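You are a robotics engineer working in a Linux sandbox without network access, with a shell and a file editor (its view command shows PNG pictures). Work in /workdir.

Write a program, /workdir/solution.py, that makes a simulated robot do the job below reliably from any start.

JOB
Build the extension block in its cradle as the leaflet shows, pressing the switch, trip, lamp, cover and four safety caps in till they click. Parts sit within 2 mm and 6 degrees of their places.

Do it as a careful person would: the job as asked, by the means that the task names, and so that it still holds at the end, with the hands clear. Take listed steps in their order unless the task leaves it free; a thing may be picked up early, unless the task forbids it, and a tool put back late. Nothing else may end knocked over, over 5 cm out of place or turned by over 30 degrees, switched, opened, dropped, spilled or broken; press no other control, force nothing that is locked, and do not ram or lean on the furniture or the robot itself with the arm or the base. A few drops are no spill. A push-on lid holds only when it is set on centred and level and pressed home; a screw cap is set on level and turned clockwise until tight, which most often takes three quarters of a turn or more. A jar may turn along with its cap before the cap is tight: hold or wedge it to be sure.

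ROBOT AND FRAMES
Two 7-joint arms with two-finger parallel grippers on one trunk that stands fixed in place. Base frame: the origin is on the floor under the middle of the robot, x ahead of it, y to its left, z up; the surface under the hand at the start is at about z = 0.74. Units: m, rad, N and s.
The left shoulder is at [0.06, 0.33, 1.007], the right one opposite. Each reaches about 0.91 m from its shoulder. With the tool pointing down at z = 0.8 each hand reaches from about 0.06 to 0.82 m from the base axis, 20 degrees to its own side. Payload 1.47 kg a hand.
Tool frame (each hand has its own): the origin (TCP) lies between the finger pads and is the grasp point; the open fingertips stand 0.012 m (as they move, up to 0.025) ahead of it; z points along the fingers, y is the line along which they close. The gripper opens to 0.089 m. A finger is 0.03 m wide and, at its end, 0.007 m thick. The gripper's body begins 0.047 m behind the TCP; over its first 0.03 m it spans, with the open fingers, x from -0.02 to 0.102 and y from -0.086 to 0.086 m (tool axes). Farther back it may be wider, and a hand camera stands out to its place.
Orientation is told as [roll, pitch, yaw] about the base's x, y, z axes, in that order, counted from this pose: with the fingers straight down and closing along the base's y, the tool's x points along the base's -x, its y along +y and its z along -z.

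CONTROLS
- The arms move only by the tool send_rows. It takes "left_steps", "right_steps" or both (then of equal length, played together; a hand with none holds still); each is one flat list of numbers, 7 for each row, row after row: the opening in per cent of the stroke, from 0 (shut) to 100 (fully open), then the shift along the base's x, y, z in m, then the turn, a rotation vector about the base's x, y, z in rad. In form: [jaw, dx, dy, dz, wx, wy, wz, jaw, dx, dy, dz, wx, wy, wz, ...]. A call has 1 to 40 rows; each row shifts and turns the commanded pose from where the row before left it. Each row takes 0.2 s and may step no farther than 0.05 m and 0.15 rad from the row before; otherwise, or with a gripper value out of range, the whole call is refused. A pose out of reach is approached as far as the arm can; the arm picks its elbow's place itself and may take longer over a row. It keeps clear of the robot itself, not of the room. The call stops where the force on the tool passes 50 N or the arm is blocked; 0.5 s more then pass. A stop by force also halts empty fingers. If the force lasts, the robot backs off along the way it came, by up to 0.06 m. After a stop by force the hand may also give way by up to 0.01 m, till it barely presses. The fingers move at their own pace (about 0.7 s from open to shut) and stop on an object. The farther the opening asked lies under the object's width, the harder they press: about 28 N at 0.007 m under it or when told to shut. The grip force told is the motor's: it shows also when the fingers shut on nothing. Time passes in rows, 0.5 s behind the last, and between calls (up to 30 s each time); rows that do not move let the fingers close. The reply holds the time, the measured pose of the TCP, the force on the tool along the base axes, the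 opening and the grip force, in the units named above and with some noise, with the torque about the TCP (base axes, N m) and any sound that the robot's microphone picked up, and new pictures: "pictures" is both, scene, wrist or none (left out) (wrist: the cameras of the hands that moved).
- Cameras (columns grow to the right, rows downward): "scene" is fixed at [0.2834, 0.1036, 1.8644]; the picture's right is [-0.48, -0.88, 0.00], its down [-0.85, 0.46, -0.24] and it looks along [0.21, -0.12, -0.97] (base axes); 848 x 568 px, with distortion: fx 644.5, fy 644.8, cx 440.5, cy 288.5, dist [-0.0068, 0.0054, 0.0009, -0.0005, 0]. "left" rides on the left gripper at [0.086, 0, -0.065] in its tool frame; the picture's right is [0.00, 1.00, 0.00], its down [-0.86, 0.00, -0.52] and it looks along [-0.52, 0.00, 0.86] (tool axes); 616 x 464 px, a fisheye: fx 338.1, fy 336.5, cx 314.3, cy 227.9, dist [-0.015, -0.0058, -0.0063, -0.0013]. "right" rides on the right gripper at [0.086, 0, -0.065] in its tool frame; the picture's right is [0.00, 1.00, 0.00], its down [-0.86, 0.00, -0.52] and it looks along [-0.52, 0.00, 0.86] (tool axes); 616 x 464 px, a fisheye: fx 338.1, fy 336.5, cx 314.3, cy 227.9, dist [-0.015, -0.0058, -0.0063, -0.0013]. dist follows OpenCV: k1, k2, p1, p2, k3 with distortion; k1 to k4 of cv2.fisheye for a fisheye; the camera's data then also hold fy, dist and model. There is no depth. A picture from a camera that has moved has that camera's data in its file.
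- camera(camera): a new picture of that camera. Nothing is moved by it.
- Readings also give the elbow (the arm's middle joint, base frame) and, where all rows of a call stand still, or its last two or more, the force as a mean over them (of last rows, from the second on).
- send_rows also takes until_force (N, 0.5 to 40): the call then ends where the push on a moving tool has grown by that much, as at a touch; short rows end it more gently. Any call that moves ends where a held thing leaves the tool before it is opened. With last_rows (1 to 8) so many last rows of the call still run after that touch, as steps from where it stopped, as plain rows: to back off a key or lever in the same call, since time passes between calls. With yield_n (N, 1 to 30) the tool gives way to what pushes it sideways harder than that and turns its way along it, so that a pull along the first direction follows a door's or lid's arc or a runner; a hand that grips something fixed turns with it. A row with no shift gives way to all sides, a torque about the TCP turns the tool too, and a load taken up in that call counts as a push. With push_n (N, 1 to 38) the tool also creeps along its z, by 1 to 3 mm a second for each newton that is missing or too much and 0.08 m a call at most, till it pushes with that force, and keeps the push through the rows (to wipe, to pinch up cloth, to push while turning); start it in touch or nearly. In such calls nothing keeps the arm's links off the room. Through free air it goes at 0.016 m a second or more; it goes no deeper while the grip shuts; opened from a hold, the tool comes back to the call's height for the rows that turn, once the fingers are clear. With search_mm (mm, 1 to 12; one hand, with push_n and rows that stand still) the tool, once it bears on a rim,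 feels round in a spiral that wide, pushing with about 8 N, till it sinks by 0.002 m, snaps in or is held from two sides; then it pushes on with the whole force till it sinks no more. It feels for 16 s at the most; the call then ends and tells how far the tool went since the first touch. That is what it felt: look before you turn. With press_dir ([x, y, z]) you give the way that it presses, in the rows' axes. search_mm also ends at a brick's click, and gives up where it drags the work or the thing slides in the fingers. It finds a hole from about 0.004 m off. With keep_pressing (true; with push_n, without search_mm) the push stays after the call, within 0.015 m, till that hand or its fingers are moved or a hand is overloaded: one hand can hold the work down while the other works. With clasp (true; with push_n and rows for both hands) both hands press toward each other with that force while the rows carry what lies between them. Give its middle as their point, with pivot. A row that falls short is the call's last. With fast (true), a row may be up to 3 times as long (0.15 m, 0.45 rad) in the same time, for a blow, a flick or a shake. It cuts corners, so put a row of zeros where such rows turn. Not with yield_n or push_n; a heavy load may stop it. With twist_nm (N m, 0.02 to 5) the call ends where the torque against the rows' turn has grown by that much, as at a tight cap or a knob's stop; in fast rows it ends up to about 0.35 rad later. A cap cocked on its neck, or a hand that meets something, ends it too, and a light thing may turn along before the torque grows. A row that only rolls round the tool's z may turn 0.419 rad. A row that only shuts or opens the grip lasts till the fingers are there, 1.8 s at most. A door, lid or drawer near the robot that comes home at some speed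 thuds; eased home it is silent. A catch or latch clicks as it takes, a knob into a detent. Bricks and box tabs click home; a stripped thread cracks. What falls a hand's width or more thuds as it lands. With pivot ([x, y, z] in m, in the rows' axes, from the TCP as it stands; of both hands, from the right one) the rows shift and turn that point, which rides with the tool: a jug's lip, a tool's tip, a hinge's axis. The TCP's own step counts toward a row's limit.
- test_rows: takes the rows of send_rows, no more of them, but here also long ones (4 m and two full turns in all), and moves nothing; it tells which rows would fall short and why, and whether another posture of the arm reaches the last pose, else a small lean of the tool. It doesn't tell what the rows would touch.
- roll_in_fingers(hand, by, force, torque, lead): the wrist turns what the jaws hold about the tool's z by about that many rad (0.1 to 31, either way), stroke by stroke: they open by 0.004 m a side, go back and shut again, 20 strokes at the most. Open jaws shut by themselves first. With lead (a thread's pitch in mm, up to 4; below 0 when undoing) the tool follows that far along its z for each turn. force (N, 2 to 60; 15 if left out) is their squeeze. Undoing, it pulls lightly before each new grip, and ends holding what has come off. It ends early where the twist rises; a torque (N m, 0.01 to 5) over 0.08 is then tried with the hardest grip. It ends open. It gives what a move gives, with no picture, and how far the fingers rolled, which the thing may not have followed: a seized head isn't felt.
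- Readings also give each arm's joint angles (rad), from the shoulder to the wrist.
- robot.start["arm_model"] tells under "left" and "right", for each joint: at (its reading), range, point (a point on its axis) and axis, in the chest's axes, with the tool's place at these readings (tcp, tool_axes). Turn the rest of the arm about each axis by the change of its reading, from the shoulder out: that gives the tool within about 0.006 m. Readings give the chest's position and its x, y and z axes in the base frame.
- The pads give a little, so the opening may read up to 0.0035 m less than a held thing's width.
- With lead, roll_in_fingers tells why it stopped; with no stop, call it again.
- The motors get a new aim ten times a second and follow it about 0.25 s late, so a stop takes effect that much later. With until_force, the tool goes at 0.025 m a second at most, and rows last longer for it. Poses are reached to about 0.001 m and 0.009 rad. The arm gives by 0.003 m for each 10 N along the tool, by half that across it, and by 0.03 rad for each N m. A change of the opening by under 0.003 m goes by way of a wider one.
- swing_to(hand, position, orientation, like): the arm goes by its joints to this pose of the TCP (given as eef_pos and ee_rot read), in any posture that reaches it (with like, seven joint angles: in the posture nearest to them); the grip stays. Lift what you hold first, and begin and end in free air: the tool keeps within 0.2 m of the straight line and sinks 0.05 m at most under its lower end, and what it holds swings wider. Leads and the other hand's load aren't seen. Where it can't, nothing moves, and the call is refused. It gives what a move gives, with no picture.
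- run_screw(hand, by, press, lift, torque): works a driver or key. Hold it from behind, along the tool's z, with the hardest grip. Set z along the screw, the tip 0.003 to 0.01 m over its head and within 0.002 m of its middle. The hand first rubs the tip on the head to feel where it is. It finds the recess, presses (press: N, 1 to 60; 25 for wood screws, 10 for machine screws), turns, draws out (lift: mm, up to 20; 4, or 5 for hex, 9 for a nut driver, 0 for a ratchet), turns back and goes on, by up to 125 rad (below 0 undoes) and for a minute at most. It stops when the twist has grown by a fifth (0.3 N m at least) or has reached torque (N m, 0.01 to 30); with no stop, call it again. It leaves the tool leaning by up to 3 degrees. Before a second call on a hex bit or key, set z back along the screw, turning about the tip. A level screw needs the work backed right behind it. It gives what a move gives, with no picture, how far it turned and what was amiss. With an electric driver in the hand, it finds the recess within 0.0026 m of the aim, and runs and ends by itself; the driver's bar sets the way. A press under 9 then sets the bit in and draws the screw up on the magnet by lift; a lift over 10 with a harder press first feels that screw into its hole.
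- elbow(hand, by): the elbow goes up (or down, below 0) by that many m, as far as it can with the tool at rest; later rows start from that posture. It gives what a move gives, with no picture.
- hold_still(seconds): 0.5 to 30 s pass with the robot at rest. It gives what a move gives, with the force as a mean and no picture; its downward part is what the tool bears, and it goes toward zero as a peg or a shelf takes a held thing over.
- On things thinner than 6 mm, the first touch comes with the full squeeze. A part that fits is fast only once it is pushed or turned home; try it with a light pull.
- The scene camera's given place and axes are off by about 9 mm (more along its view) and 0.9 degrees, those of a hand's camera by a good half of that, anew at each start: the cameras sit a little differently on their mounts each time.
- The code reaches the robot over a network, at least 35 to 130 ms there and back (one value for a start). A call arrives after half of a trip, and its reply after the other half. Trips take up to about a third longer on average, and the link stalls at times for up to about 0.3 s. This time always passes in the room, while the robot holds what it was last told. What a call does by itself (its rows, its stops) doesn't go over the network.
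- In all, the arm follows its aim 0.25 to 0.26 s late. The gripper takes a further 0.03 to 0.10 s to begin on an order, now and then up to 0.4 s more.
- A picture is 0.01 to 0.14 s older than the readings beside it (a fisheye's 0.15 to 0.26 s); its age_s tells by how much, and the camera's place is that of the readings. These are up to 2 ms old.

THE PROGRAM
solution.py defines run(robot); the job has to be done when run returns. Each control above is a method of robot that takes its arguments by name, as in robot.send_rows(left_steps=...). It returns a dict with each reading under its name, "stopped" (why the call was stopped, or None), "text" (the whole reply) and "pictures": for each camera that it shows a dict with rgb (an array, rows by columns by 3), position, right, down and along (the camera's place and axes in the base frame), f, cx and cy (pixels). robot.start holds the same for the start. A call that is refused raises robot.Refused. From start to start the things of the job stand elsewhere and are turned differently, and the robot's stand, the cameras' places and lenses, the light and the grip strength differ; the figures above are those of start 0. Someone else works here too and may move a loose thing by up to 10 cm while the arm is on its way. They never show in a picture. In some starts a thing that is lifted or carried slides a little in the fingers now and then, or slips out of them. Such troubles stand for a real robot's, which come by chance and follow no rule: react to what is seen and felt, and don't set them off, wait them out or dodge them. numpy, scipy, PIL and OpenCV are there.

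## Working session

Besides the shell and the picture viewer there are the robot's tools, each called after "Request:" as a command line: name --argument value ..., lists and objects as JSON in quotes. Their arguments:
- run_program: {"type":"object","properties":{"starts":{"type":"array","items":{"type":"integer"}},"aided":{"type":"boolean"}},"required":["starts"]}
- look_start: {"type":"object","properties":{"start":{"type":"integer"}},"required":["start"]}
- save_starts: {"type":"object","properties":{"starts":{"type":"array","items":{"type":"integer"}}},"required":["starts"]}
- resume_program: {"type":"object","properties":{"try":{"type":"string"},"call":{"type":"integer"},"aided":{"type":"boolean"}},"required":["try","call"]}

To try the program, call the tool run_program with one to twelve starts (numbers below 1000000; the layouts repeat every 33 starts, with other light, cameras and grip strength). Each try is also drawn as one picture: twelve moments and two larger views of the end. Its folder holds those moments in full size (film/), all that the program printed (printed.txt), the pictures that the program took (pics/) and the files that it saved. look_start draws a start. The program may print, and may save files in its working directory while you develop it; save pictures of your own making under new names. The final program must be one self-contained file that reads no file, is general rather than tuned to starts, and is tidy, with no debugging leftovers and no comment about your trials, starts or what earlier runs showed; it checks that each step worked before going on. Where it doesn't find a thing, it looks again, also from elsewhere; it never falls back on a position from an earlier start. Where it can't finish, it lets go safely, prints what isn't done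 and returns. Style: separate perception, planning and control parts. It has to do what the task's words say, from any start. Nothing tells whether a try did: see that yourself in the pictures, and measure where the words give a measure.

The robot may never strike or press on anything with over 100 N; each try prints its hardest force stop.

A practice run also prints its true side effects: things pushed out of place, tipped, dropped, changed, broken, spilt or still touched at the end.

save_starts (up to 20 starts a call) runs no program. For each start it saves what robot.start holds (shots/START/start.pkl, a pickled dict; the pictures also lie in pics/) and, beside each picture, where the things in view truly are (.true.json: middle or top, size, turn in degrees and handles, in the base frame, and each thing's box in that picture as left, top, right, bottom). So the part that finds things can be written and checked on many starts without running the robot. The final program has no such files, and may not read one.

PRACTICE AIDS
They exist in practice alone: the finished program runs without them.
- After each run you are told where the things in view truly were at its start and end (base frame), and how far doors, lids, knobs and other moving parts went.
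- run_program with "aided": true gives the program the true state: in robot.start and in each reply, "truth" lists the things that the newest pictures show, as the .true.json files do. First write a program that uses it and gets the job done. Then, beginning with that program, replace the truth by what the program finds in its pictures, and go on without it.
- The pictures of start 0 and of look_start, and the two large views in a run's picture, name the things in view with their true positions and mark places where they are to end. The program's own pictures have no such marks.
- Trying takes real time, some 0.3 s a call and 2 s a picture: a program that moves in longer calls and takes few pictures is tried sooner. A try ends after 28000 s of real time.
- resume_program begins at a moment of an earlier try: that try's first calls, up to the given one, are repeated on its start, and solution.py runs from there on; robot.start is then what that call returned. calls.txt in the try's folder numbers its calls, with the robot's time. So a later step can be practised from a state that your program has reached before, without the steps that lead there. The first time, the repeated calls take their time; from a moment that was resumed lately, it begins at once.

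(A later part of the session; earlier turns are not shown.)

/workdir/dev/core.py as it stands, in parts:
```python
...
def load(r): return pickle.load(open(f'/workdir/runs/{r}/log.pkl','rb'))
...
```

```bash
cd /workdir && cat dev/core.py dev/cal0.py dev/dimfit.py dev/t7.py dev/xlib.py dev/e3.py tr.py mont.py
```

```text
import glob,sys,os,pickle,time
os.environ.setdefault('OMP_NUM_THREADS','1'); os.environ.setdefault('OPENBLAS_NUM_THREADS','1')
for _f in sorted(glob.glob('/workdir/src/*.py')): exec(compile(open(_f).read(),_f,'exec'))
np.set_printoptions(precision=3,suppress=True,linewidth=200)
_R0=np.diag([-1.,1,-1])
def toolpose(last,h): return pose_of(Rotation.from_euler('xyz',last[h+'_ee_rot']).as_matrix()@_R0,last[h+'_eef_pos'])
def campose(p):
    M=np.array([p['right'],p['down'],p['along']]).T
    u,_,vt=np.linalg.svd(M); return pose_of(u@vt,p['position'])
def load(r): return pickle.load(open(f'/workdir/runs/{r}/log.pkl','rb'))
def mkview(e,mount=NOMINAL_MOUNT,mode='tool'):
    tag,h,o,last=e; p=o['pictures'][h]
    T=toolpose(last,h) if mode=='tool' else campose(p)@inverse(NOMINAL_MOUNT)
    v=View(p,T,last[h+'_width'],mount); v.tag=tag; v.hand=h; v.truth=o.get('truth'); v.last=last; v.pic=p
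    if not hasattr(View,'smooth'): v.smooth=cv2.GaussianBlur(np.log(v.rgb.astype(np.float32)+20),(0,0),0.6)
    return v
def overlay(view,bodies,S=4,pad=15,box=None,gamma=0.7,block=True,res=False):
    P=[];ED=[]
    for sh,po in bodies:
        e=Edges(view,sh,po,([b for b in view.fingers() if sh is not FINGER]+[b for b in bodies if b[1] is not po]) if block else ()); e.locate(po); P.append(e.pixels); ED.append(e)
    A=np.vstack(P)
    if box is None:
        if len(A)==0: return np.zeros((10,10,3),np.uint8)
        lo=np.maximum(A.min(0)-pad,0).astype(int); hi=np.minimum(A.max(0)+pad,view.lens.size).astype(int)
    else: lo=np.array(box[:2]); hi=np.array(box[2:])
    im=view.rgb[lo[1]:hi[1],lo[0]:hi[0],::-1]
    im=cv2.resize((255*(im/255.)**gamma).astype(np.uint8),None,fx=S,fy=S,interpolation=cv2.INTER_CUBIC)
    for k,e in enumerate(ED):
        for q,a in zip(e.pixels,e.along):
            u=(q-lo+0.5)*S-0.5; d=a*S*0.5
            cv2.line(im,tuple(((u-d)*16).astype(int)),tuple(((u+d)*16).astype(int)),[(0,0,255),(255,0,255),(0,255,255),(0,255,0)][k%4],1,cv2.LINE_AA,4)
    return np.ascontiguousarray(im[::-1,::-1])
def tile(ims,out,W=1900):
    rows=[];cur=[];w=0
    for i in ims:
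        i=i[:,:W]
        if w+i.shape[1]>W and cur: rows.append(cur);cur=[];w=0
        cur.append(i);w+=i.shape[1]
    rows.append(cur)
    R=[]
    for r in rows:
        H=max(i.shape[0] for i in r); a=np.hstack([cv2.copyMakeBorder(i,0,H-i.shape[0],0,0,0) for i in r]); R.append(a)
    W=max(a.shape[1] for a in R)
    cv2.imwrite(out,np.vstack([cv2.copyMakeBorder(a,0,0,0,W-a.shape[1],0) for a in R]))
def blue(v):
    im=v.rgb.astype(np.float32)+5
    return np.clip((np.log(im[...,2]/im[...,0])-0.2)/0.25,0,1)*np.clip((np.log(im[...,2]/im[...,1])-0.03)/0.12,0,1)
def cal0(V,M=NOMINAL_MOUNT,vs=(0.0003,0.002),B=None,fing=None,zs=0.0001):
    for v in V: v.set_mount(M); v.blue=blue(v)
    if B is None:
        v=V[0]; n,l,st,c=cv2.connectedComponentsWithStats((v.blue>0.5).astype(np.uint8)); k=1+np.argmax(st[1:,4]); r,u=np.where(l==k)
        P=v.on_level(np.stack([u,r],-1).astype(float),0.757); c=(np.percentile(P,1,0)+np.percentile(P,99,0))/2
        B=pose_of(turn([0,0,-np.pi/2]),[c[0],c[1],0.749])
    B0=B.copy(); off=np.zeros((len(V),6)); n=12+6*len(V)
    for it,R in enumerate((30,20,12,8,4,2.5,2,1.5,1.5)):
        J=[];r=[];w=[]
        for i,v in enumerate(V):
            v.set_mount(M); T=np.kron(np.eye(2),v.tool[:3,:3])
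            if fing is not None and R<3:
                for _,po in v.fingers():
                    e=Edges(v,fing,po); e.locate(po); e.match_contrast(R)
                    j=np.zeros((len(e.index),n)); j[:,:6]=-e.slopes(v.eye)@T; J.append(j);r.append(e.misses);w.append(e.weights)
            v.camera=nudged(v.camera,off[i]); v.eye=v.camera[:3,3]
            e=Edges(v,SHELL,B,v.fingers(),R>3); e.locate(B)
            e.match_outline(v.blue,R) if R>3 else e.match_contrast(R)
            j=np.zeros((len(e.index),n)); s=-e.slopes(v.eye); j[:,:6]=s@T; j[:,6:12]=e.slopes(B[:3,3]); j[:,12+6*i:18+6*i]=s
            J.append(j);r.append(e.misses);w.append(e.weights)
        J=np.vstack(J);r=np.concatenate(r);w=np.concatenate(w)
        K=np.diag(np.r_[np.diag(stiffness_of(0.01,0.015)),np.diag(stiffness_of((0.05,0.05,zs),(1e-4,1e-4,0.1))),np.tile(np.diag(stiffness_of(*vs)),len(V))])
        x=robust_solve(J,r,w*0.1,max(0.5,R/4),K,np.r_[step_between(M,NOMINAL_MOUNT),step_between(B,B0),-off.ravel()])
        M=nudged(M,x[:6]); B=nudged(B,x[6:12]); off+=x[12:].reshape(-1,6)
    res=r-J@x
    for v in V: v.set_mount(M)
    return M,B,off,np.mean(abs(res[w>0.5])<0.7)
def corner_links(shape):
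    off=np.cumsum([0]+[len(s.corners) for s in shape.solids]); tab={}
    for k,(s,f) in enumerate(zip(shape.solids,shape.first_plane)):
        for a,b,fa,fb in s.edges:
            tab.setdefault((f+fa,f+fb),[]).append((off[k]+np.argmin(norm(s.corners-a)),off[k]+np.argmin(norm(s.corners-b))))
    A=[];B=[];S=[]
    for p,fs in zip(shape.edge_points,shape.edge_faces):
        best=None
        for a,b in tab[tuple(fs)]:
            ca,cb=shape.corners[a],shape.corners[b]; s=np.clip((p-ca)@(cb-ca)/((cb-ca)@(cb-ca)),0,1); d=norm(ca+s*(cb-ca)-p)
            if best is None or d<best[0]: best=(d,a,b,s)
        A.append(best[1]);B.append(best[2]);S.append(best[3])
    return np.array(A),np.array(B),np.array(S)[:,None]
def dimfit(build,P,groups,pitch,iters=5,reaches=(3,2.5,2,1.5,1.5,1.5,1.5,1.5),fingers=True,stiff=(0.005,0.05),viewstiff=None,sig=1.5):
    """groups: list of [pose, [views]]"""
    P=dict(P); keys=list(P)
    for it in range(iters):
        sh=Shape(build(**P),pitch); A,B,S=corner_links(sh); D=[]
        for k in keys:
            Q=dict(P);Q[k]+=0.01; d=(np.vstack([s.corners for s in build(**Q)])-sh.corners)/0.01
            D.append(d[A]*(1-S)+d[B]*S)
        D=np.array(D)
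        nv=sum(len(g[1]) for g in groups) if viewstiff else 0
        n=len(keys)+6*len(groups)+6*nv; J=[];r=[];w=[]; vi=0
        for gi,g in enumerate(groups):
            for v in g[1]:
                e=Edges(v,sh,g[0],v.fingers() if fingers else ()); 
                if len(e.index)==0: vi+=1; continue
                e.locate(g[0]); e.match_contrast(reaches[it])
                j=np.zeros((len(e.index),n),np.float32); j[:,:len(keys)]=np.einsum('knj,nj->nk',D[:,e.index],e.rates@g[0][:3,:3])
                o=len(keys)+6*gi; j[:,o:o+6]=e.slopes(g[0][:3,3])
                if viewstiff: o=len(keys)+6*len(groups)+6*vi; j[:,o:o+6]=-e.slopes(v.eye); vi+=1
                J.append(j);r.append(e.misses);w.append(e.weights)
        J=np.vstack(J);r=np.concatenate(r);w=np.concatenate(w)
        K=np.diag(np.r_[np.full(len(keys),1/(sig*0.3)**2),np.tile(np.diag(stiffness_of(*stiff)),len(groups)),np.tile(np.diag(stiffness_of(*viewstiff)),nv) if viewstiff else []])
        x=robust_solve(J,r,w,0.6,K)
        for i,k in enumerate(keys): P[k]+=x[i]
        vi=0
        for gi,g in enumerate(groups):
            g[0]=nudged(g[0],x[len(keys)+6*gi:][:6])
            if viewstiff:
                for v in g[1]:
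                    v.camera=nudged(v.camera,x[len(keys)+6*len(groups)+6*vi:][:6]); v.eye=v.camera[:3,3]; vi+=1
        res=r-J@x
    print('rms',np.median(abs(res[w>0.5])).round(3),'inl',np.mean(abs(res[w>0.5])<0.7).round(2),', '.join(f'{k}={v:.2f}' for k,v in P.items()))
    return P,Shape(build(**P),pitch)
def fit1(v,sh,pose,reaches=(6,4,3,2,1.5,1.5),block=True):
    for R in reaches:
        e=Edges(v,sh,pose,v.fingers() if block else ()); e.locate(pose); e.match_contrast(R)
        pose=nudged(pose,robust_solve(e.slopes(pose[:3,3]),e.misses,e.weights,R/3,stiffness_of(0.002,0.01)))
    return pose
exec(open('dev/core.py').read()); exec(open('dev/dimfit.py').read()); from tr import truth
C=pickle.load(open('dev/cal2.pkl','rb'))
VV={r:[mkview(e,C[r,e[1]][0]) for e in load(r) if e[0] not in ('grip','leaf')] for r in set(k[0] for k in C)}
def groups(name,maxd=0.2):
    G=[]
    for r,V in sorted(VV.items()):
        for t in truth(int(r.split('start')[1])):
            if name not in t['name'] or t['tilt']!=0: continue
            po=pose_of(turn([0,0,np.radians(t['yaw'])]),[*t['centre'][:2],t['foot_top_z'][0]])
            c=np.array(t['centre'])
            W=[v for v in V if norm(v.eye-c)<maxd and norm(v.project(c)-v.lens.centre)<190 and not v.hidden(c[None],v.fingers())[0] and v.opening>0.08]
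            if len(W)>=2: G.append([po,W[:7]])
    return G
B={}
B['terminal']=(lambda a,b,h,sd,sx,sy,sh,hd,hy,hz:[box(WHITE,a,b,(0,h))]+[rod(BRASS,[(h,sd),(h+sh,sd)],at=(sx*i,sy*j),sides=12) for i in BOTH for j in BOTH]+[rod(HOLE,[(-a/2-.1,hd),(a/2+.1,hd)],at=(hy*s,hz),sides=12,axis='x') for s in BOTH],dict(a=14,b=24,h=14,sd=4.8,sx=3.5,sy=5.5,sh=0.7,hd=4,hy=5.5,hz=6))
B['entry']=(lambda a,b,h,c,w,hd,hz:[box(SLATE,c,w,(0,h))]+[box(SLATE,sorted((c/2*s,a/2*s)),b,(0,h)) for s in BOTH]+[rod(HOLE,[(-a/2-.1,hd),(a/2+.1,hd)],at=(0,hz),sides=12,axis='x')],dict(a=8.6,b=22,h=18,c=4,w=15.6,hd=7.4,hz=9))
B['switch']=(lambda a,b,h,c,d,h2,h3,t:[box(BLACK,a,b,(0,h)),box(RED,c,d,(h,h2)),box(RED,c,d,(h2,h3),(t,t))],dict(a=20,b=30,h=26,c=17,d=27,h2=31,h3=33,t=1.5))
B['trip']=(lambda a,b,h,d,h2,h3,d2:[box(BLACK,a,b,(0,h)),rod(YELLOW,[(h,d),(h2,d),(h3,d2)],sides=16)],dict(a=16,b=18,h=25,d=8.5,h2=31.5,h3=33,d2=6))
B['lamp']=(lambda d,h,d1,h2,h3,d2:[rod(GREEN,[(0,d),(h,d)],sides=16),rod(GREEN,[(h,d1),(h2,d1),(h3,d2)],sides=16)],dict(d=10,h=25,d1=8.4,h2=29.5,h3=32,d2=4.5))
B['insert']=(lambda a,b,z0,z1,c,d,z2,lw,l0,l1,hd,hy:[box(GREY,a,b,(z0,z1)),box(GREY,c,d,(z1,z2))]+[box(GREY,lw,sorted((l0*s,l1*s)),(0,z0)) for s in BOTH]+[rod(HOLE,[(z0-.1,hd),(z2+.1,hd)],at=(0,hy*s),sides=12) for s in BOTH],dict(a=34,b=45,z0=15,z1=25,c=30,d=41,z2=29,lw=14,l0=17,l1=22,hd=6.4,hy=9.5))
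B['cap']=(lambda d,z0,z1,a,b,z2,pd,py:[rod(ORANGE,[(z0,d),(z1,d)],sides=28),box(ORANGE,a,b,(z1,z2))]+[rod(ORANGE,[(0,2),(2,pd),(z0,pd)],at=(0,py*s),sides=12) for s in BOTH],dict(d=29,z0=12,z1=14,a=6,b=24,z2=26,pd=4,py=9.5))
B['rail']=(lambda l,t,h,cl,c0,c1,z0,z1,p:[box(BRASS,l,t,(0,h))]+[box(BRASS,(x*p-cl/2,x*p+cl/2),sorted((c0*s,c1*s)),(z0,z1)) for x in (-1.5,-.5,.5,1.5) for s in BOTH],dict(l=156,t=3,h=12,cl=10,c0=1.4,c1=2.9,z0=10,z1=15,p=40))
def cov(L,W,h,t,s0,s1,sw,ox,ow,oy,hx,d1,d2):
    bars=[(-L/2,s0),(s1,ox-ow)]+[(ox+40*i+ow,ox+40*i+40-ow) for i in range(3)]+[(ox+120+ow,L/2)]
    return ([box(WHITE, x, W, (h-t,h)) for x in bars]+[box(WHITE,L,sorted((oy*s,W/2*s)),(h-t,h)) for s in BOTH]+[box(WHITE,(s0,s1),sorted((sw*s,W/2*s)),(h-t,h)) for s in BOTH]
      +[box(WHITE,L,sorted(((W/2-2.5)*s,W/2*s)),(0,h)) for s in BOTH]+[box(WHITE,sorted(((L/2-2.5)*s,L/2*s)),W,(0,h)) for s in BOTH]+[rod(HOLE,[(h-t-.1,d),(h+.1,d)],at=(hx,y),sides=12) for y,d in ((14,d1),(-11,d2))])
B['cover']=(cov,dict(L=264,W=58,h=16,t=2.5,s0=-96,s1=-78,sw=14,ox=-22,ow=15.5,oy=21,hx=-57,d1=9,d2=9.5))
ims=[]
for k in sys.argv[1:] or B:
    G=groups(k,{'cover':0.27,'rail':0.2,'lamp':0.22}.get(k,0.19))[:8]; print(k,[len(g[1]) for g in G])
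    P,sh=dimfit(B[k][0],B[k][1],G,1.5 if k not in('cover','rail') else 3,iters=8,reaches=(4,3,3,2,2,1.5,1.5,1.5),stiff=((0.002,0.002,0.0001),(1e-3,1e-3,0.03)),viewstiff=(0.0001,0.001),sig=0.8)
    for g in G[:2]:
        for v in g[1][1:3 if k not in('cover','rail') else 2]: ims.append(overlay(v,[(sh,g[0])],4 if k not in('cover','rail') else 2,pad=5))
tile(ims,'v/a.png')
import numpy as np, pickle, time
from scipy.spatial.transform import Rotation as Rot
R0=np.diag([-1.,1,-1])
def rpy(r,p,y): return Rot.from_euler('xyz',[r,p,y]).as_matrix()@R0
CAMP=np.array([0.086,0,-0.065]); CAMA=np.array([-0.5165,0,0.8563])
class X:
    def __init__(s,robot):
        s.r=robot; s.last=robot.start; s.jaw={'left':100,'right':100}; s.log=[]; s.cmd={h:s.pose(h) for h in ('left','right')}
    def pose(s,h): return np.array(s.last[h+'_eef_pos']), rpy(*s.last[h+'_ee_rot'])
    def rows(s,h,rows,**k):
        s.last=s.r.send_rows(**{h+'_steps':[float(v) for r in rows for v in r]},**k); return s.last
    def move(s,h,p,R=None,jaw=None,step=0.04,**k):
        p0,Ra=s.cmd[h]
        if jaw is not None: s.jaw[h]=jaw
        w=np.zeros(3) if R is None else Rot.from_matrix(R@Ra.T).as_rotvec()
        d=np.array(p)-p0
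        n=int(max(1,np.ceil(np.linalg.norm(d)/step),np.ceil(np.linalg.norm(w)/0.14)))
        o=s.rows(h,[[s.jaw[h],*(d/n),*(w/n)]]*n,**k)
        p1,R1=s.pose(h)
        s.cmd[h]=(np.array(p),Ra if R is None else R)
        if o['stopped'] or np.linalg.norm(p1-p)>0.008: s.cmd[h]=(p1,R1); print([l for l in o['text'].split('\n') if ':' not in l[:30]], o['stopped'])
        print('move',h,np.round(p,4),'err',np.round((p1-p)*1000,1),'' if R is None else np.round(Rot.from_matrix(R1@R.T).as_rotvec(),4),o['stopped'],'t',o['clock'])
        return o
    def pic(s,h,tag=''):
        o=s.r.camera(camera=h)
        s.log.append((tag,h,{k:v for k,v in o.items()},{k:v for k,v in s.last.items() if k!='pictures'}))
        return o
    def look(s,h,target,dist,R,tag=''):
        p=np.array(target)-R@(CAMP+CAMA*dist)
        s.move(h,p,R); s.last=s.r.hold_still(seconds=0.5); return s.pic(h,tag)
    def save(s): pickle.dump(s.log,open('log.pkl','wb'))
import cv2
def ray(uv,p):
    x=(uv[...,0]-p['cx'])/p['f']; y=(uv[...,1]-p['cy'])/p['fy']
    td=np.hypot(x,y)+1e-12; th=td.copy(); k=p['dist']
    for _ in range(8):
        t2=th*th; th=td/(1+t2*(k[0]+t2*(k[1]+t2*(k[2]+t2*k[3]))))
    return np.stack([np.sin(th)*x/td,np.sin(th)*y/td,np.cos(th)],-1)
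def both(x,T,jaw=100):
    D={};n=1
    for h,(p,R) in T.items():
        p0,Ra=x.cmd[h]; d=np.array(p)-p0; w=Rot.from_matrix(R@Ra.T).as_rotvec(); D[h]=(d,w)
        n=int(max(n,np.ceil(np.linalg.norm(d)/0.045),np.ceil(np.linalg.norm(w)/0.14)))
    o=x.r.send_rows(**{h+'_steps':[float(v) for v in [jaw,*(d/n),*(w/n)]*n+[jaw,0,0,0,0,0,0]*2] for h,(d,w) in D.items()},pictures='wrist')
    x.last=o
    for h,(p,R) in T.items():
        x.cmd[h]=(np.array(p),R); p1,R1=x.pose(h)
        if o['stopped'] or np.linalg.norm(p1-p)>0.008: x.cmd[h]=(p1,R1); print('SHORT',h,p,p1,o['stopped'])
    return o
def shot(x,T,tag,jaw=100):
    o=both(x,T,jaw)
    for h in o['pictures']: x.log.append((tag,h,{'pictures':{h:o['pictures'][h]},'truth':o.get('truth')},{k:v for k,v in o.items() if k!='pictures'}))
    return o
def at(T,d,R): return (np.array(T)-R@(CAMP+CAMA*d),R)
def run(robot):
    x=X(robot); t0=time.time(); print(t0)
    p=robot.start['pictures']['right']; im=p['rgb'].astype(float)
    m=((im[...,2]>1.5*im[...,0])&(im[...,2]>1.15*im[...,1])&(im[...,2]>30)).astype(np.uint8)
    n,l,st,c=cv2.connectedComponentsWithStats(m); k=1+np.argmax(st[1:,4]); v,u=np.where(l==k)
    r=ray(np.stack([u,v],-1).astype(float),p)@np.array([p['right'],p['down'],p['along']])
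    P=p['position']+r*((0.757-p['position'][2])/r[:,2:]); B=(np.percentile(P,2,0)+np.percentile(P,98,0))/2; print('B',B)
    TT={}
    for dx,yl,yr in ((-0.08,0.42,-0.10),(-0.08,0.20,-0.32),(0.13,0.20,-0.32),(0.13,0.42,-0.10)):
        o=shot(x,{'left':at(B+[dx,yl,0],0.27,rpy(0,0.3 if dx<0 else 0,0)),'right':at(B+[dx,yr+0.04,0],0.27,rpy(0,0.3 if dx<0 else 0,0))},'survey')
        for t in o['truth']: TT[(t['name'],tuple(np.round(t['centre'],2)))]=t
    park={'left':(np.array([0.4,0.35,0.97]),rpy(0,0,0)),'right':(np.array([0.4,-0.35,0.97]),rpy(0,0,0))}
    for h,sg in (('left',1),('right',-1)):
        both(x,park)
        for d,pt,yw,jaw in ((0.22,0.35,0,100),(0.15,-0.1,0,50),(0.17,0,1.3,20),(0.19,0,2.6,0),(0.2,0.3,1.3,75)):
            shot(x,{h:at(B+[0,sg*0.04,0],d,rpy(0,pt,sg*yw))},'cal',jaw)
        seen=set()
        for t in TT.values():
            c=np.array(t['centre'])
            if (c[1]>-0.03)!=(sg>0) or np.hypot(c[0]-0.06,c[1]-sg*0.33)>0.71: continue
            if t['tilt']==0 and (t['name'] in seen or t['name'].split()[-1] in('cap','insert','lamp')): continue
            if t['tilt']==0: seen.add(t['name'])
            d=0.22 if 'cover' in t['name'] else 0.155
            both(x,{h:(np.r_[c[:2]-[0.02,0],0.88],rpy(0,0,0))})
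            shot(x,{h:at(c,d,rpy(0,-0.3,0))},t['name'])
            shot(x,{h:at(c,d,rpy(0,-0.1,sg*1.3))},t['name'])
    both(x,park)
    if any('insert' in t['name'] and t['tilt']==180 for t in TT.values()):
        H=Rot.from_rotvec([-np.pi/2,0,0]).as_matrix()@R0
        both(x,{'left':(np.array([0.46,0.0,0.92]),H)})
        for ph in (0,-np.pi/2):
            both(x,{'right':(np.array([0.42,-0.15,1.1]),rpy(0,0,0))})
            both(x,{'left':(np.array([0.46,0.0,0.92]),H@Rot.from_rotvec([0,0,ph]).as_matrix())})
            for jaw in (100,50,0):
                x.move('left',x.cmd['left'][0],jaw=jaw); x.last=robot.hold_still(seconds=0.5)
                for y in (-0.02,0.06):
                    shot(x,{'right':at([0.46,y,0.92],0.24,rpy(0,0.5,0))},'grip')
    x.save(); print(time.time()-t0)
import json
def truth(s):
    T={}
    for c in ['scene','left','right']:
        for t in json.load(open(f'/workdir/shots/{s}/pics/000_{c}.true.json'))['things']:
            T[(t['name'],tuple(t['centre']))]=t
    return [t for k,t in sorted(T.items())]
import cv2,sys,glob,numpy as np
def mont(files,out,cols=3,scale=1.0,flip=True,gamma=1.0,crop=None):
    ims=[]
    for f in files:
        im=cv2.imread(f) if isinstance(f,str) else f
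        if crop: im=im[crop[1]:crop[3],crop[0]:crop[2]]
        if flip: im=np.ascontiguousarray(im[::-1,::-1])
        if gamma!=1: im=(255*(im/255.)**gamma).astype(np.uint8)
        im=cv2.resize(im,None,fx=scale,fy=scale,interpolation=cv2.INTER_CUBIC if scale>1 else cv2.INTER_AREA)
        if isinstance(f,str): cv2.putText(im,f.split('/')[-1][:-4],(5,18),0,0.55,(0,255,255),1)
        ims.append(im)
    H=max(i.shape[0] for i in ims);W=max(i.shape[1] for i in ims)
    ims=[cv2.copyMakeBorder(i,0,H-i.shape[0],0,W-i.shape[1],0) for i in ims]
    while len(ims)%cols: ims.append(np.zeros_like(ims[0]))
    cv2.imwrite(out,np.vstack([np.hstack(ims[i:i+cols]) for i in range(0,len(ims),cols)]))
```

```bash
cd /workdir && cat dev/t6.py; sed -i "1s/.*/exec(open('dev\/core.py').read()); exec(open('dev\/dimfit.py').read()); sys.path.insert(0,'\/workdir'); from tr import truth/" dev/t7.py && sed -i "s#C=pickle.load(open('dev/cal2.pkl','rb'))#C=pickle.load(open('dev/cal.pkl','rb')); C={k:v for k,v in C.items() if k[0].startswith('005')}#" dev/t7.py && time python dev/t7.py
```

```text
exec(open('dev/core.py').read()); exec(open('dev/cal0.py').read()); exec(open('dev/dimfit.py').read())
C=pickle.load(open('dev/cal.pkl','rb'))
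for (r,h) in list(C):
    L=load(r); V=[mkview(e) for e in L if e[1]==h and e[0] in('cal','base')]
    V=V[:10] if r[:3]=='003' else V[:3]+[mkview(e) for e in L if e[1]==h and e[0]=='survey'][:1]
    M,B,off,inl=cal0(V,C[r,h][0],B=C[r,h][1],fing=FINGER); C[r,h]=(M,B)
    print(r,h,step_between(NOMINAL_MOUNT,M)*1000,B[:3,3]*1000,round(np.arctan2(B[1,0],B[0,0])+np.pi/2,4),off.std(0)*1000,inl.round(2))
C['004_start0','right']=C['003_start0','right']
M=NOMINAL_MOUNT@pose_of(turn([-0.0038,0.0136,0.0073]),[-0.0028,0.0021,0.0028])
V=[mkview(e) for e in load('004_start0') if e[1]=='left']
for R in (4,3,2,2,1.5):
    J=[];r=[];w=[]
    for v in V:
        v.set_mount(M)
        for _,po in v.fingers():
            e=Edges(v,FINGER,po); e.locate(po); e.match_contrast(R); J.append(-e.slopes(v.eye)@np.kron(np.eye(2),v.tool[:3,:3])); r.append(e.misses); w.append(e.weights)
    M=nudged(M,robust_solve(np.vstack(J),np.concatenate(r),np.concatenate(w)*0.02,0.6,stiffness_of(0.0005,0.002)))
print(step_between(NOMINAL_MOUNT,M)*1000)
C['004_start0','left']=(M,C['003_start0','right'][1])
pickle.dump(C,open('dev/cal2.pkl','wb'))
terminal [2, 5]
rms 0.232 inl 0.85 a=14.04, b=23.92, h=12.85, sd=3.95, sx=2.93, sy=4.99, sh=1.04, hd=3.47, hy=5.01, hz=5.80
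entry [2, 2, 4, 2]
rms 0.251 inl 0.85 a=8.48, b=21.53, h=17.39, c=3.27, w=15.05, hd=7.73, hz=8.64
switch [2, 2]
rms 0.26 inl 0.85 a=19.65, b=29.61, h=24.76, c=17.30, d=26.27, h2=29.76, h3=31.67, t=2.28
trip [2, 3, 2]
rms 0.214 inl 0.83 a=15.57, b=17.58, h=24.22, d=9.04, h2=30.17, h3=31.58, d2=6.29
lamp [2, 2]
rms 0.288 inl 0.82 d=8.95, h=24.89, d1=7.43, h2=29.06, h3=31.02, d2=3.92
insert [2]
rms 0.277 inl 0.83 a=33.99, b=43.59, z0=15.34, z1=24.70, c=29.15, d=41.21, z2=28.37, lw=14.14, l0=17.00, l1=20.39, hd=6.05, hy=9.49
cap [2]
rms 0.254 inl 0.79 d=30.09, z0=11.81, z1=13.07, a=7.11, b=24.36, z2=25.46, pd=4.12, py=8.26
rail [2, 4, 4, 2, 4, 2]
rms 0.225 inl 0.87 l=155.49, t=3.28, h=11.24, cl=9.82, c0=1.38, c1=2.90, z0=8.05, z1=14.14, p=39.99
cover [3, 2, 3, 3]
rms 0.188 inl 0.92 L=264.43, W=58.53, h=15.63, t=2.08, s0=-95.95, s1=-78.14, sw=13.29, ox=-22.03, ow=15.13, oy=20.14, hx=-57.17, d1=8.30, d2=9.69
real	0m30.133s
user	0m28.212s
sys	0m1.647s
```

View /workdir/start0/pics/000_scene.png

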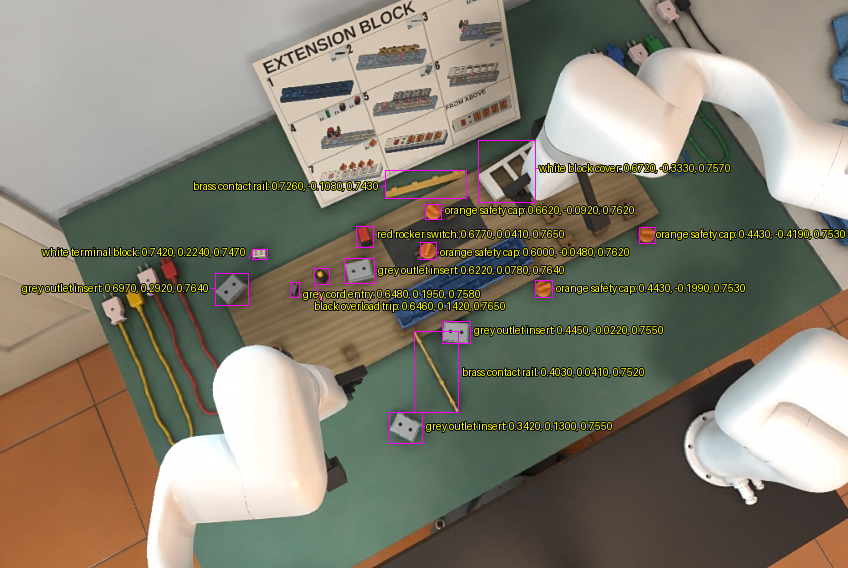

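View /workdir/v/a.png

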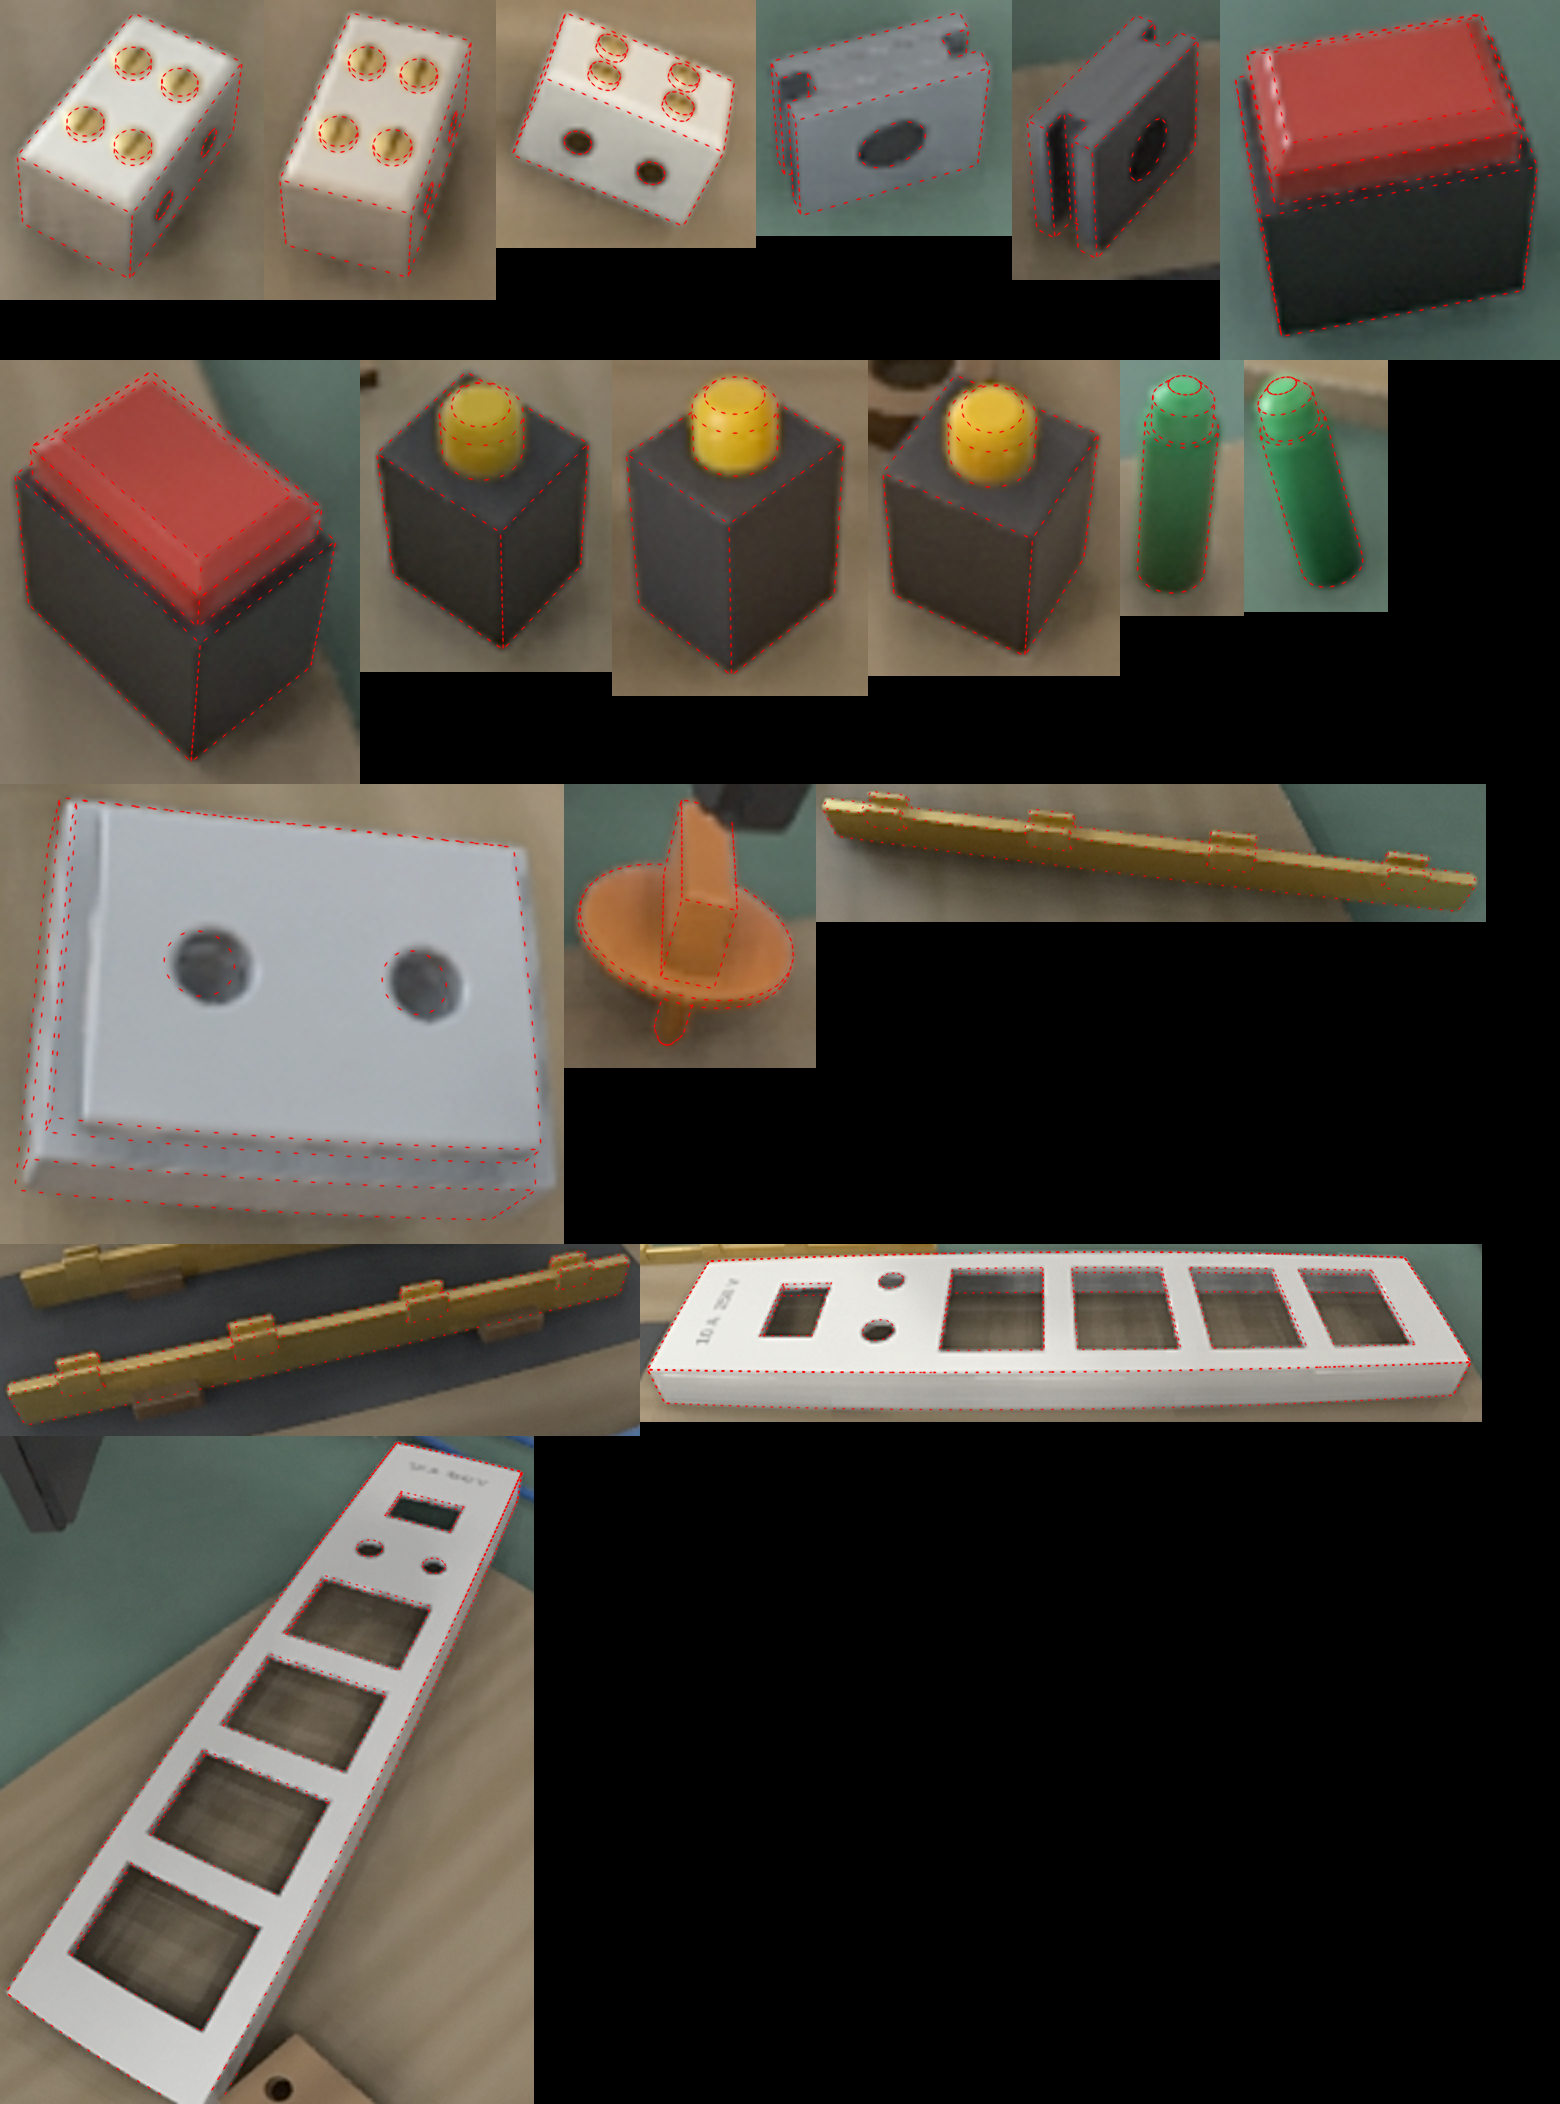

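```bash
cd /workdir && cat > dev/k1.py <<'E'
exec(open('dev/core.py').read())
s=pickle.load(open('shots/0/start.pkl','rb'))
import json
for h in ('left','right'):
    m=s['arm_model'][h]; print(h,{k:v for k,v in m.items() if k!='joints'})
    for j in m['joints']: print(j)
print(s['text'][-1200:])
for st in range(0,33):
    s=pickle.load(open(f'shots/{st}/start.pkl','rb'))
    print(st,*[np.round(s[h+'_joint angles'],1) for h in ('left','right')],np.round(s['left_eef_pos'],2),np.round(s['right_eef_pos'],2),np.round(s['chest position'],3))
for e in load('005_start21'):
    print(e[0][:10],e[1],np.round(e[3][e[1]+'_eef_pos'],2),np.round(e[3][e[1]+'_ee_rot'],1),np.round(e[3][e[1]+'_joint angles'],2),np.round(e[3][e[1]+'_elbow'],2))
E
python dev/k1.py
```

```text
left {'at': [0.65537, -0.40177, -0.2913, 2.24537, -0.11746, 1.28456, -2.72167], 'range': [[-3.05433, 3.05433], [-2.02458, 2.05949], [-3.05433, 3.05433], [-0.05236, 3.15905], [-3.05433, 3.05433], [-1.65806, 3.10669], [-3.05433, 3.05433]], 'point': [[0.06, 0.33, 0.0], [0.06, 0.33, 0.0], [-0.0308, 0.3998, 0.2697], [0.0151, 0.3836, 0.2893], [0.3387, 0.2492, 0.2665], [0.3387, 0.2492, 0.2665], [0.4081, 0.2183, 0.1695]], 'axis': [[0.0, 0.0, -1.0], [0.6095, 0.7928, 0.0], [0.31, -0.2383, -0.9204], [0.3742, 0.9205, -0.1123], [-0.8762, 0.3907, 0.2824], [0.4072, 0.9133, 0.0001], [0.0, -0.0001, 1.0]], 'slides': [False, False, False, False, False, False, False], 'tcp': [0.4081, 0.2183, 0.0197], 'tool_axes': [[-1.0, -0.0004, 0.0], [-0.0004, 1.0, 0.0001], [0.0, 0.0001, -1.0]]}Traceback (most recent call last):
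  File "/workdir/dev/k1.py", line 6, in <module>
    for j in m['joints']: print(j)
             ~^^^^^^^^^^
KeyError: 'joints'
```

```bash
cd /workdir && sed -i "/for j in m\['joints'\]/d; s/; print(h,{k:v for k,v in m.items() if k!='joints'})/; print(h,m) if h=='right' else 0/; s/^print(s\['text'\].*//; s/range(0,33)/range(0,33,2)/" dev/k1.py && python dev/k1.py
```

```text
right {'at': [-1.11684, 0.55833, 1.60727, 1.87326, -0.57596, 1.33448, -2.49408], 'range': [[-3.05433, 3.05433], [-2.02458, 2.05949], [-3.05433, 3.05433], [-0.05236, 3.15905], [-3.05433, 3.05433], [-1.65806, 3.10669], [-3.05433, 3.05433]], 'point': [[0.06, -0.33, 0.0], [0.06, -0.33, 0.0], [0.1281, -0.4695, 0.2485], [0.1745, -0.4451, 0.2495], [0.4776, -0.2686, 0.2325], [0.4776, -0.2686, 0.2325], [0.5383, -0.2228, 0.1355]], 'axis': [[0.0, 0.0, 1.0], [0.8987, 0.4385, 0.0], [0.2323, -0.4762, 0.8481], [-0.4044, 0.7458, 0.5295], [0.7753, 0.5866, -0.2342], [-0.6034, 0.7974, 0.0], [0.0, 0.0, -1.0]], 'slides': [False, False, False, False, False, False, False], 'tcp': [0.5383, -0.2228, -0.0143], 'tool_axes': [[-1.0, -0.0003, 0.0], [-0.0003, 1.0, 0.0], [0.0, 0.0, -1.0]]}
0 [ 0.7 -0.4 -0.3  2.2 -0.1  1.3 -2.7] [-1.1  0.6  1.6  1.9 -0.6  1.3 -2.5] [0.41 0.22 1.03] [ 0.54 -0.22  0.99] [-0.    -0.     1.007]
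2 [ 1.1 -0.4 -0.4  2.1 -0.2  1.5 -2.4] [ 1.5 -0.4 -0.9  2.  -0.3  1.4 -2.4] [0.37 0.13 1.09] [ 0.44 -0.16  1.06] [0.    0.    1.007]
4 [-1.1 -0.7  0.8  2.2  0.5  1.5  2.6] [ 0.2  0.2  0.4  1.6 -0.1  1.4 -2.5] [0.4  0.35 1.04] [ 0.5  -0.05  1.05] [-0.     0.     1.007]
6 [ 0.6 -0.4 -0.3  2.1 -0.1  1.4 -2.7] [ 0.9 -0.2 -0.4  2.1 -0.1  1.2 -2.6] [0.41 0.22 1.07] [ 0.44 -0.14  0.99] [ 0.    -0.     1.007]
8 [ 1.3 -0.5 -1.   2.1 -0.4  1.4 -2.8] [ 0.7 -0.1 -0.2  2.1 -0.   1.1 -2.6] [0.48 0.32 1.03] [ 0.45 -0.13  0.98] [-0.    -0.     1.007]
10 [ 0.9 -0.3 -0.2  2.  -0.1  1.4 -2.5] [-1.2 -0.6  0.9  2.1  0.4  1.4  2.7] [0.38 0.09 1.07] [ 0.44 -0.37  1.04] [-0.    -0.     1.007]
12 [ 0.7 -0.3 -0.   2.  -0.   1.4 -2.5] [ 1.4 -0.6 -0.8  2.1 -0.4  1.5 -2.4] [0.38 0.09 1.09] [ 0.41 -0.22  1.07] [-0.     0.     1.007]
14 [ 0.7 -0.2 -0.2  2.2 -0.   1.2 -2.7] [ 1.3 -0.2 -1.1  2.1 -0.2  1.2 -2.8] [0.44 0.15 0.99] [ 0.5  -0.25  1.  ] [-0.     0.     1.007]
16 [ 1.2 -0.6 -0.8  2.2 -0.4  1.4 -2.6] [ 0.5 -0.   0.1  2.   0.   1.2 -2.6] [0.42 0.28 1.03] [ 0.46 -0.07  1.  ] [0.    0.    1.007]
18 [ 0.5 -0.   0.1  1.9  0.   1.3 -2.6] [ 1.5 -0.8 -0.9  2.1 -0.6  1.6 -2.4] [0.46 0.08 1.04] [ 0.42 -0.27  1.06] [ 0.    -0.     1.007]
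20 [ 1.1 -0.6 -0.9  2.2 -0.5  1.4 -2.8] [ 0.7 -0.2  0.   2.   0.   1.3 -2.5] [0.43 0.35 1.03] [ 0.39 -0.07  1.06] [-0.    -0.     1.007]
22 [ 0.7 -0.3 -0.3  2.1 -0.1  1.3 -2.7] [ 1.4 -0.4 -0.9  2.1 -0.3  1.3 -2.4] [0.42 0.19 1.05] [ 0.43 -0.16  1.02] [ 0.    -0.     1.007]
24 [ 0.6 -0.2  0.1  1.9  0.   1.4 -2.5] [ 1.1 -0.6 -0.7  2.2 -0.4  1.5 -2.7] [0.39 0.06 1.08] [ 0.41 -0.3   1.07] [-0.     0.     1.007]
26 [ 1.2 -0.4 -0.7  2.1 -0.3  1.4 -2.5] [ 0.5 -0.1  0.1  2.1  0.   1.2 -2.6] [0.42 0.19 1.05] [ 0.45 -0.1   0.99] [-0.    -0.     1.007]
28 [ 0.8 -0.5 -0.4  2.1 -0.2  1.5 -2.7] [ 0.5 -0.   0.1  1.8  0.   1.3 -2.6] [0.39 0.24 1.09] [ 0.46 -0.07  1.04] [ 0.    -0.     1.007]
30 [ 1.3 -0.5 -1.1  2.2 -0.5  1.2 -2.7] [ 1.1 -0.4 -0.4  2.1 -0.1  1.4 -2.4] [0.47 0.31 0.99] [ 0.37 -0.12  1.08] [-0.    -0.     1.007]
32 [ 1.2 -0.7 -0.9  2.2 -0.6  1.4 -2.6] [ 0.8 -0.2 -0.3  2.  -0.   1.3 -2.6] [0.43 0.31 1.01] [ 0.45 -0.13  1.03] [0.    0.    1.007]
survey right [ 0.44 -0.14  0.93] [0.  0.3 0. ] [ 1.56  0.27 -1.25  1.99  0.35  1.38 -2.97] [ 0.11 -0.23  1.29]
survey left [0.43 0.34 0.93] [0.  0.3 0. ] [ 1.28 -0.13 -1.26  2.15 -0.12  1.33 -3.06] [0.1  0.36 1.3 ]
survey right [ 0.44 -0.36  0.93] [0.  0.3 0. ] [ 1.48 -0.34 -1.44  2.13 -0.31  1.38 -2.93] [ 0.1  -0.42  1.28]
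survey left [0.44 0.12 0.93] [0.  0.3 0. ] [ 1.44  0.23 -1.07  1.97  0.31  1.36 -2.9 ] [0.12 0.25 1.28]
survey right [ 0.59 -0.36  0.92] [ 0. -0. -0.] [ 2.06 -0.61 -1.88  1.81 -0.62  1.19 -2.77] [ 0.19 -0.47  1.24]
survey left [0.59 0.12 0.92] [ 0.  0. -0.] [ 1.05  0.53 -0.84  1.65  0.43  1.16 -3.04] [0.18 0.19 1.24]
survey right [ 0.59 -0.14  0.92] [ 0.  0. -0.] [ 2.6  -0.68 -1.98  1.66 -0.65  1.24 -2.38] [ 0.26 -0.39  1.22]
survey left [0.59 0.34 0.92] [0. 0. 0.] [-0.44  0.28  0.46  1.84 -0.15  1.05 -3.06] [0.19 0.37 1.27]
cal left [ 0.53 -0.04  0.88] [0.  0.4 0. ] [-2.18 -0.91  2.44  1.07  0.67  1.66 -2.81] [0.23 0.14 1.16]
cal left [ 0.52 -0.04  0.82] [ 0.  -0.1  0. ] [-1.74 -0.71  2.31  1.77  0.6   0.86 -2.82] [0.13 0.12 1.2 ]
cal left [ 0.52 -0.04  0.84] [-0.   0.   1.3] [-1.67 -0.84  2.1   1.65  0.8   1.13 -1.63] [0.13 0.1  1.18]
cal left [ 0.53 -0.05  0.85] [-0.   0.   2.6] [-1.63 -0.97  1.93  1.56  0.94  1.28 -0.38] [0.13 0.08 1.15]
cal left [ 0.52 -0.02  0.86] [0.  0.3 1.3] [-1.77 -0.69  2.13  1.76  0.99  1.14 -1.86] [0.15 0.14 1.22]
white term left [0.48 0.23 0.82] [ 0.  -0.3  0. ] [-1.51 -0.02  1.73  2.63 -0.22  0.22 -2.71] [0.11 0.31 1.3 ]
white term left [0.49 0.23 0.82] [ 0.  -0.1  1.3] [-1.7  -0.38  1.95  2.31  0.39  0.72 -1.87] [0.13 0.21 1.27]
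grey cord  left [0.41 0.34 0.81] [-0.  -0.3  0. ] [ 0.26 -0.22 -0.38  2.9  -0.3   0.15 -2.98] [0.05 0.35 1.3 ]
grey cord  left [0.43 0.34 0.82] [ 0.  -0.1  1.3] [ 0.07 -0.08 -0.07  2.63 -0.2   0.57 -1.67] [0.09 0.33 1.3 ]
grey outle left [0.68 0.3  0.83] [ 0.  -0.3  0. ] [-0.05  0.52  0.12  1.87 -0.16  0.46 -2.96] [0.25 0.33 1.24]
grey outle left [0.7  0.29 0.83] [ 0.  -0.1  1.3] [ 0.2   0.71 -0.15  1.45 -0.    0.97 -1.76] [0.29 0.29 1.2 ]
grey outle left [0.48 0.32 0.83] [ 0.  -0.3  0. ] [-1.65  0.58  1.57  2.56 -1.2   0.57 -2.26] [0.1  0.5  1.25]
grey outle left [0.5  0.32 0.83] [ 0.  -0.1  1.3] [-1.22  0.4   1.3   2.33 -0.7   0.82 -1.27] [0.15 0.43 1.27]
red rocker left [0.59 0.35 0.82] [ 0.  -0.3  0. ] [-1.21  0.78  1.23  2.15 -1.23  0.71 -2.36] [0.18 0.52 1.2 ]
red rocker left [0.61 0.35 0.82] [ 0.  -0.1  1.3] [-0.87  0.74  1.03  1.86 -0.88  1.03 -1.29] [0.23 0.47 1.21]
black over left [0.55 0.24 0.83] [ 0.  -0.3  0. ] [-1.13  0.72  1.38  2.28 -1.25  0.77 -2.08] [0.19 0.49 1.22]
black over left [0.56 0.24 0.83] [ 0.  -0.1  1.3] [-0.8   0.67  1.16  1.99 -0.86  1.05 -1.05] [0.23 0.44 1.23]
green pilo left [ 0.43 -0.01  0.81] [ 0.  -0.3 -0. ] [-0.35  0.71  1.25  2.18 -1.27  0.93 -1.47] [0.27 0.35 1.22]
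green pilo left [ 0.45 -0.01  0.82] [ 0.  -0.1  1.3] [-0.18  0.75  1.1   1.92 -0.86  1.1  -0.52] [0.28 0.33 1.2 ]
cal right [ 0.53 -0.12  0.88] [-0.   0.3  0. ] [ 2.74 -0.81 -2.06  1.54 -0.5   1.49 -2.4 ] [ 0.29 -0.38  1.19]
cal right [ 0.52 -0.12  0.82] [ 0.  -0.1 -0. ] [ 2.57 -0.56 -2.06  2.13 -0.78  0.79 -2.15] [ 0.23 -0.39  1.24]
cal right [ 0.52 -0.12  0.84] [ 0.  -0.  -1.3] [ 2.74 -0.44 -2.24  2.06 -0.46  0.85 -1.08] [ 0.22 -0.36  1.26]
cal right [ 0.53 -0.11  0.85] [-0.   0.  -2.6] [ 2.75 -0.45 -2.24  2.   -0.44  0.91  0.21] [ 0.22 -0.35  1.26]
cal right [ 0.52 -0.13  0.86] [-0.   0.3 -1.3] [ 2.26 -0.71 -1.83  2.07 -0.5   0.9  -1.17] [ 0.22 -0.45  1.22]
brass cont right [ 0.59 -0.07  0.82] [ 0.  -0.3 -0. ] [ 2.66 -0.82 -2.01  1.92 -1.23  0.9  -1.88] [ 0.28 -0.4   1.19]
brass cont right [ 0.6  -0.07  0.83] [ 0.  -0.1 -1.3] [ 2.91 -0.88 -2.16  1.56 -0.88  1.2  -0.88] [ 0.31 -0.34  1.17]
white bloc right [ 0.59 -0.31  0.87] [-0.  -0.3  0. ] [ 1.86 -0.76 -1.72  2.18 -1.15  0.83 -2.35] [ 0.17 -0.51  1.22]
white bloc right [ 0.64 -0.28  0.88] [-0.  -0.1 -1.3] [ 2.45 -0.75 -2.06  1.66 -0.82  1.21 -1.24] [ 0.26 -0.44  1.21]
orange saf right [ 0.57 -0.5   0.82] [ 0.  -0.3  0. ] [ 1.57 -0.94 -1.83  2.13 -1.25  0.78 -2.7 ] [ 0.11 -0.58  1.17]
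orange saf right [ 0.59 -0.49  0.82] [-0.  -0.1 -1.3] [ 1.92 -0.8  -2.02  1.88 -0.97  1.05 -1.5 ] [ 0.18 -0.53  1.2 ]
```

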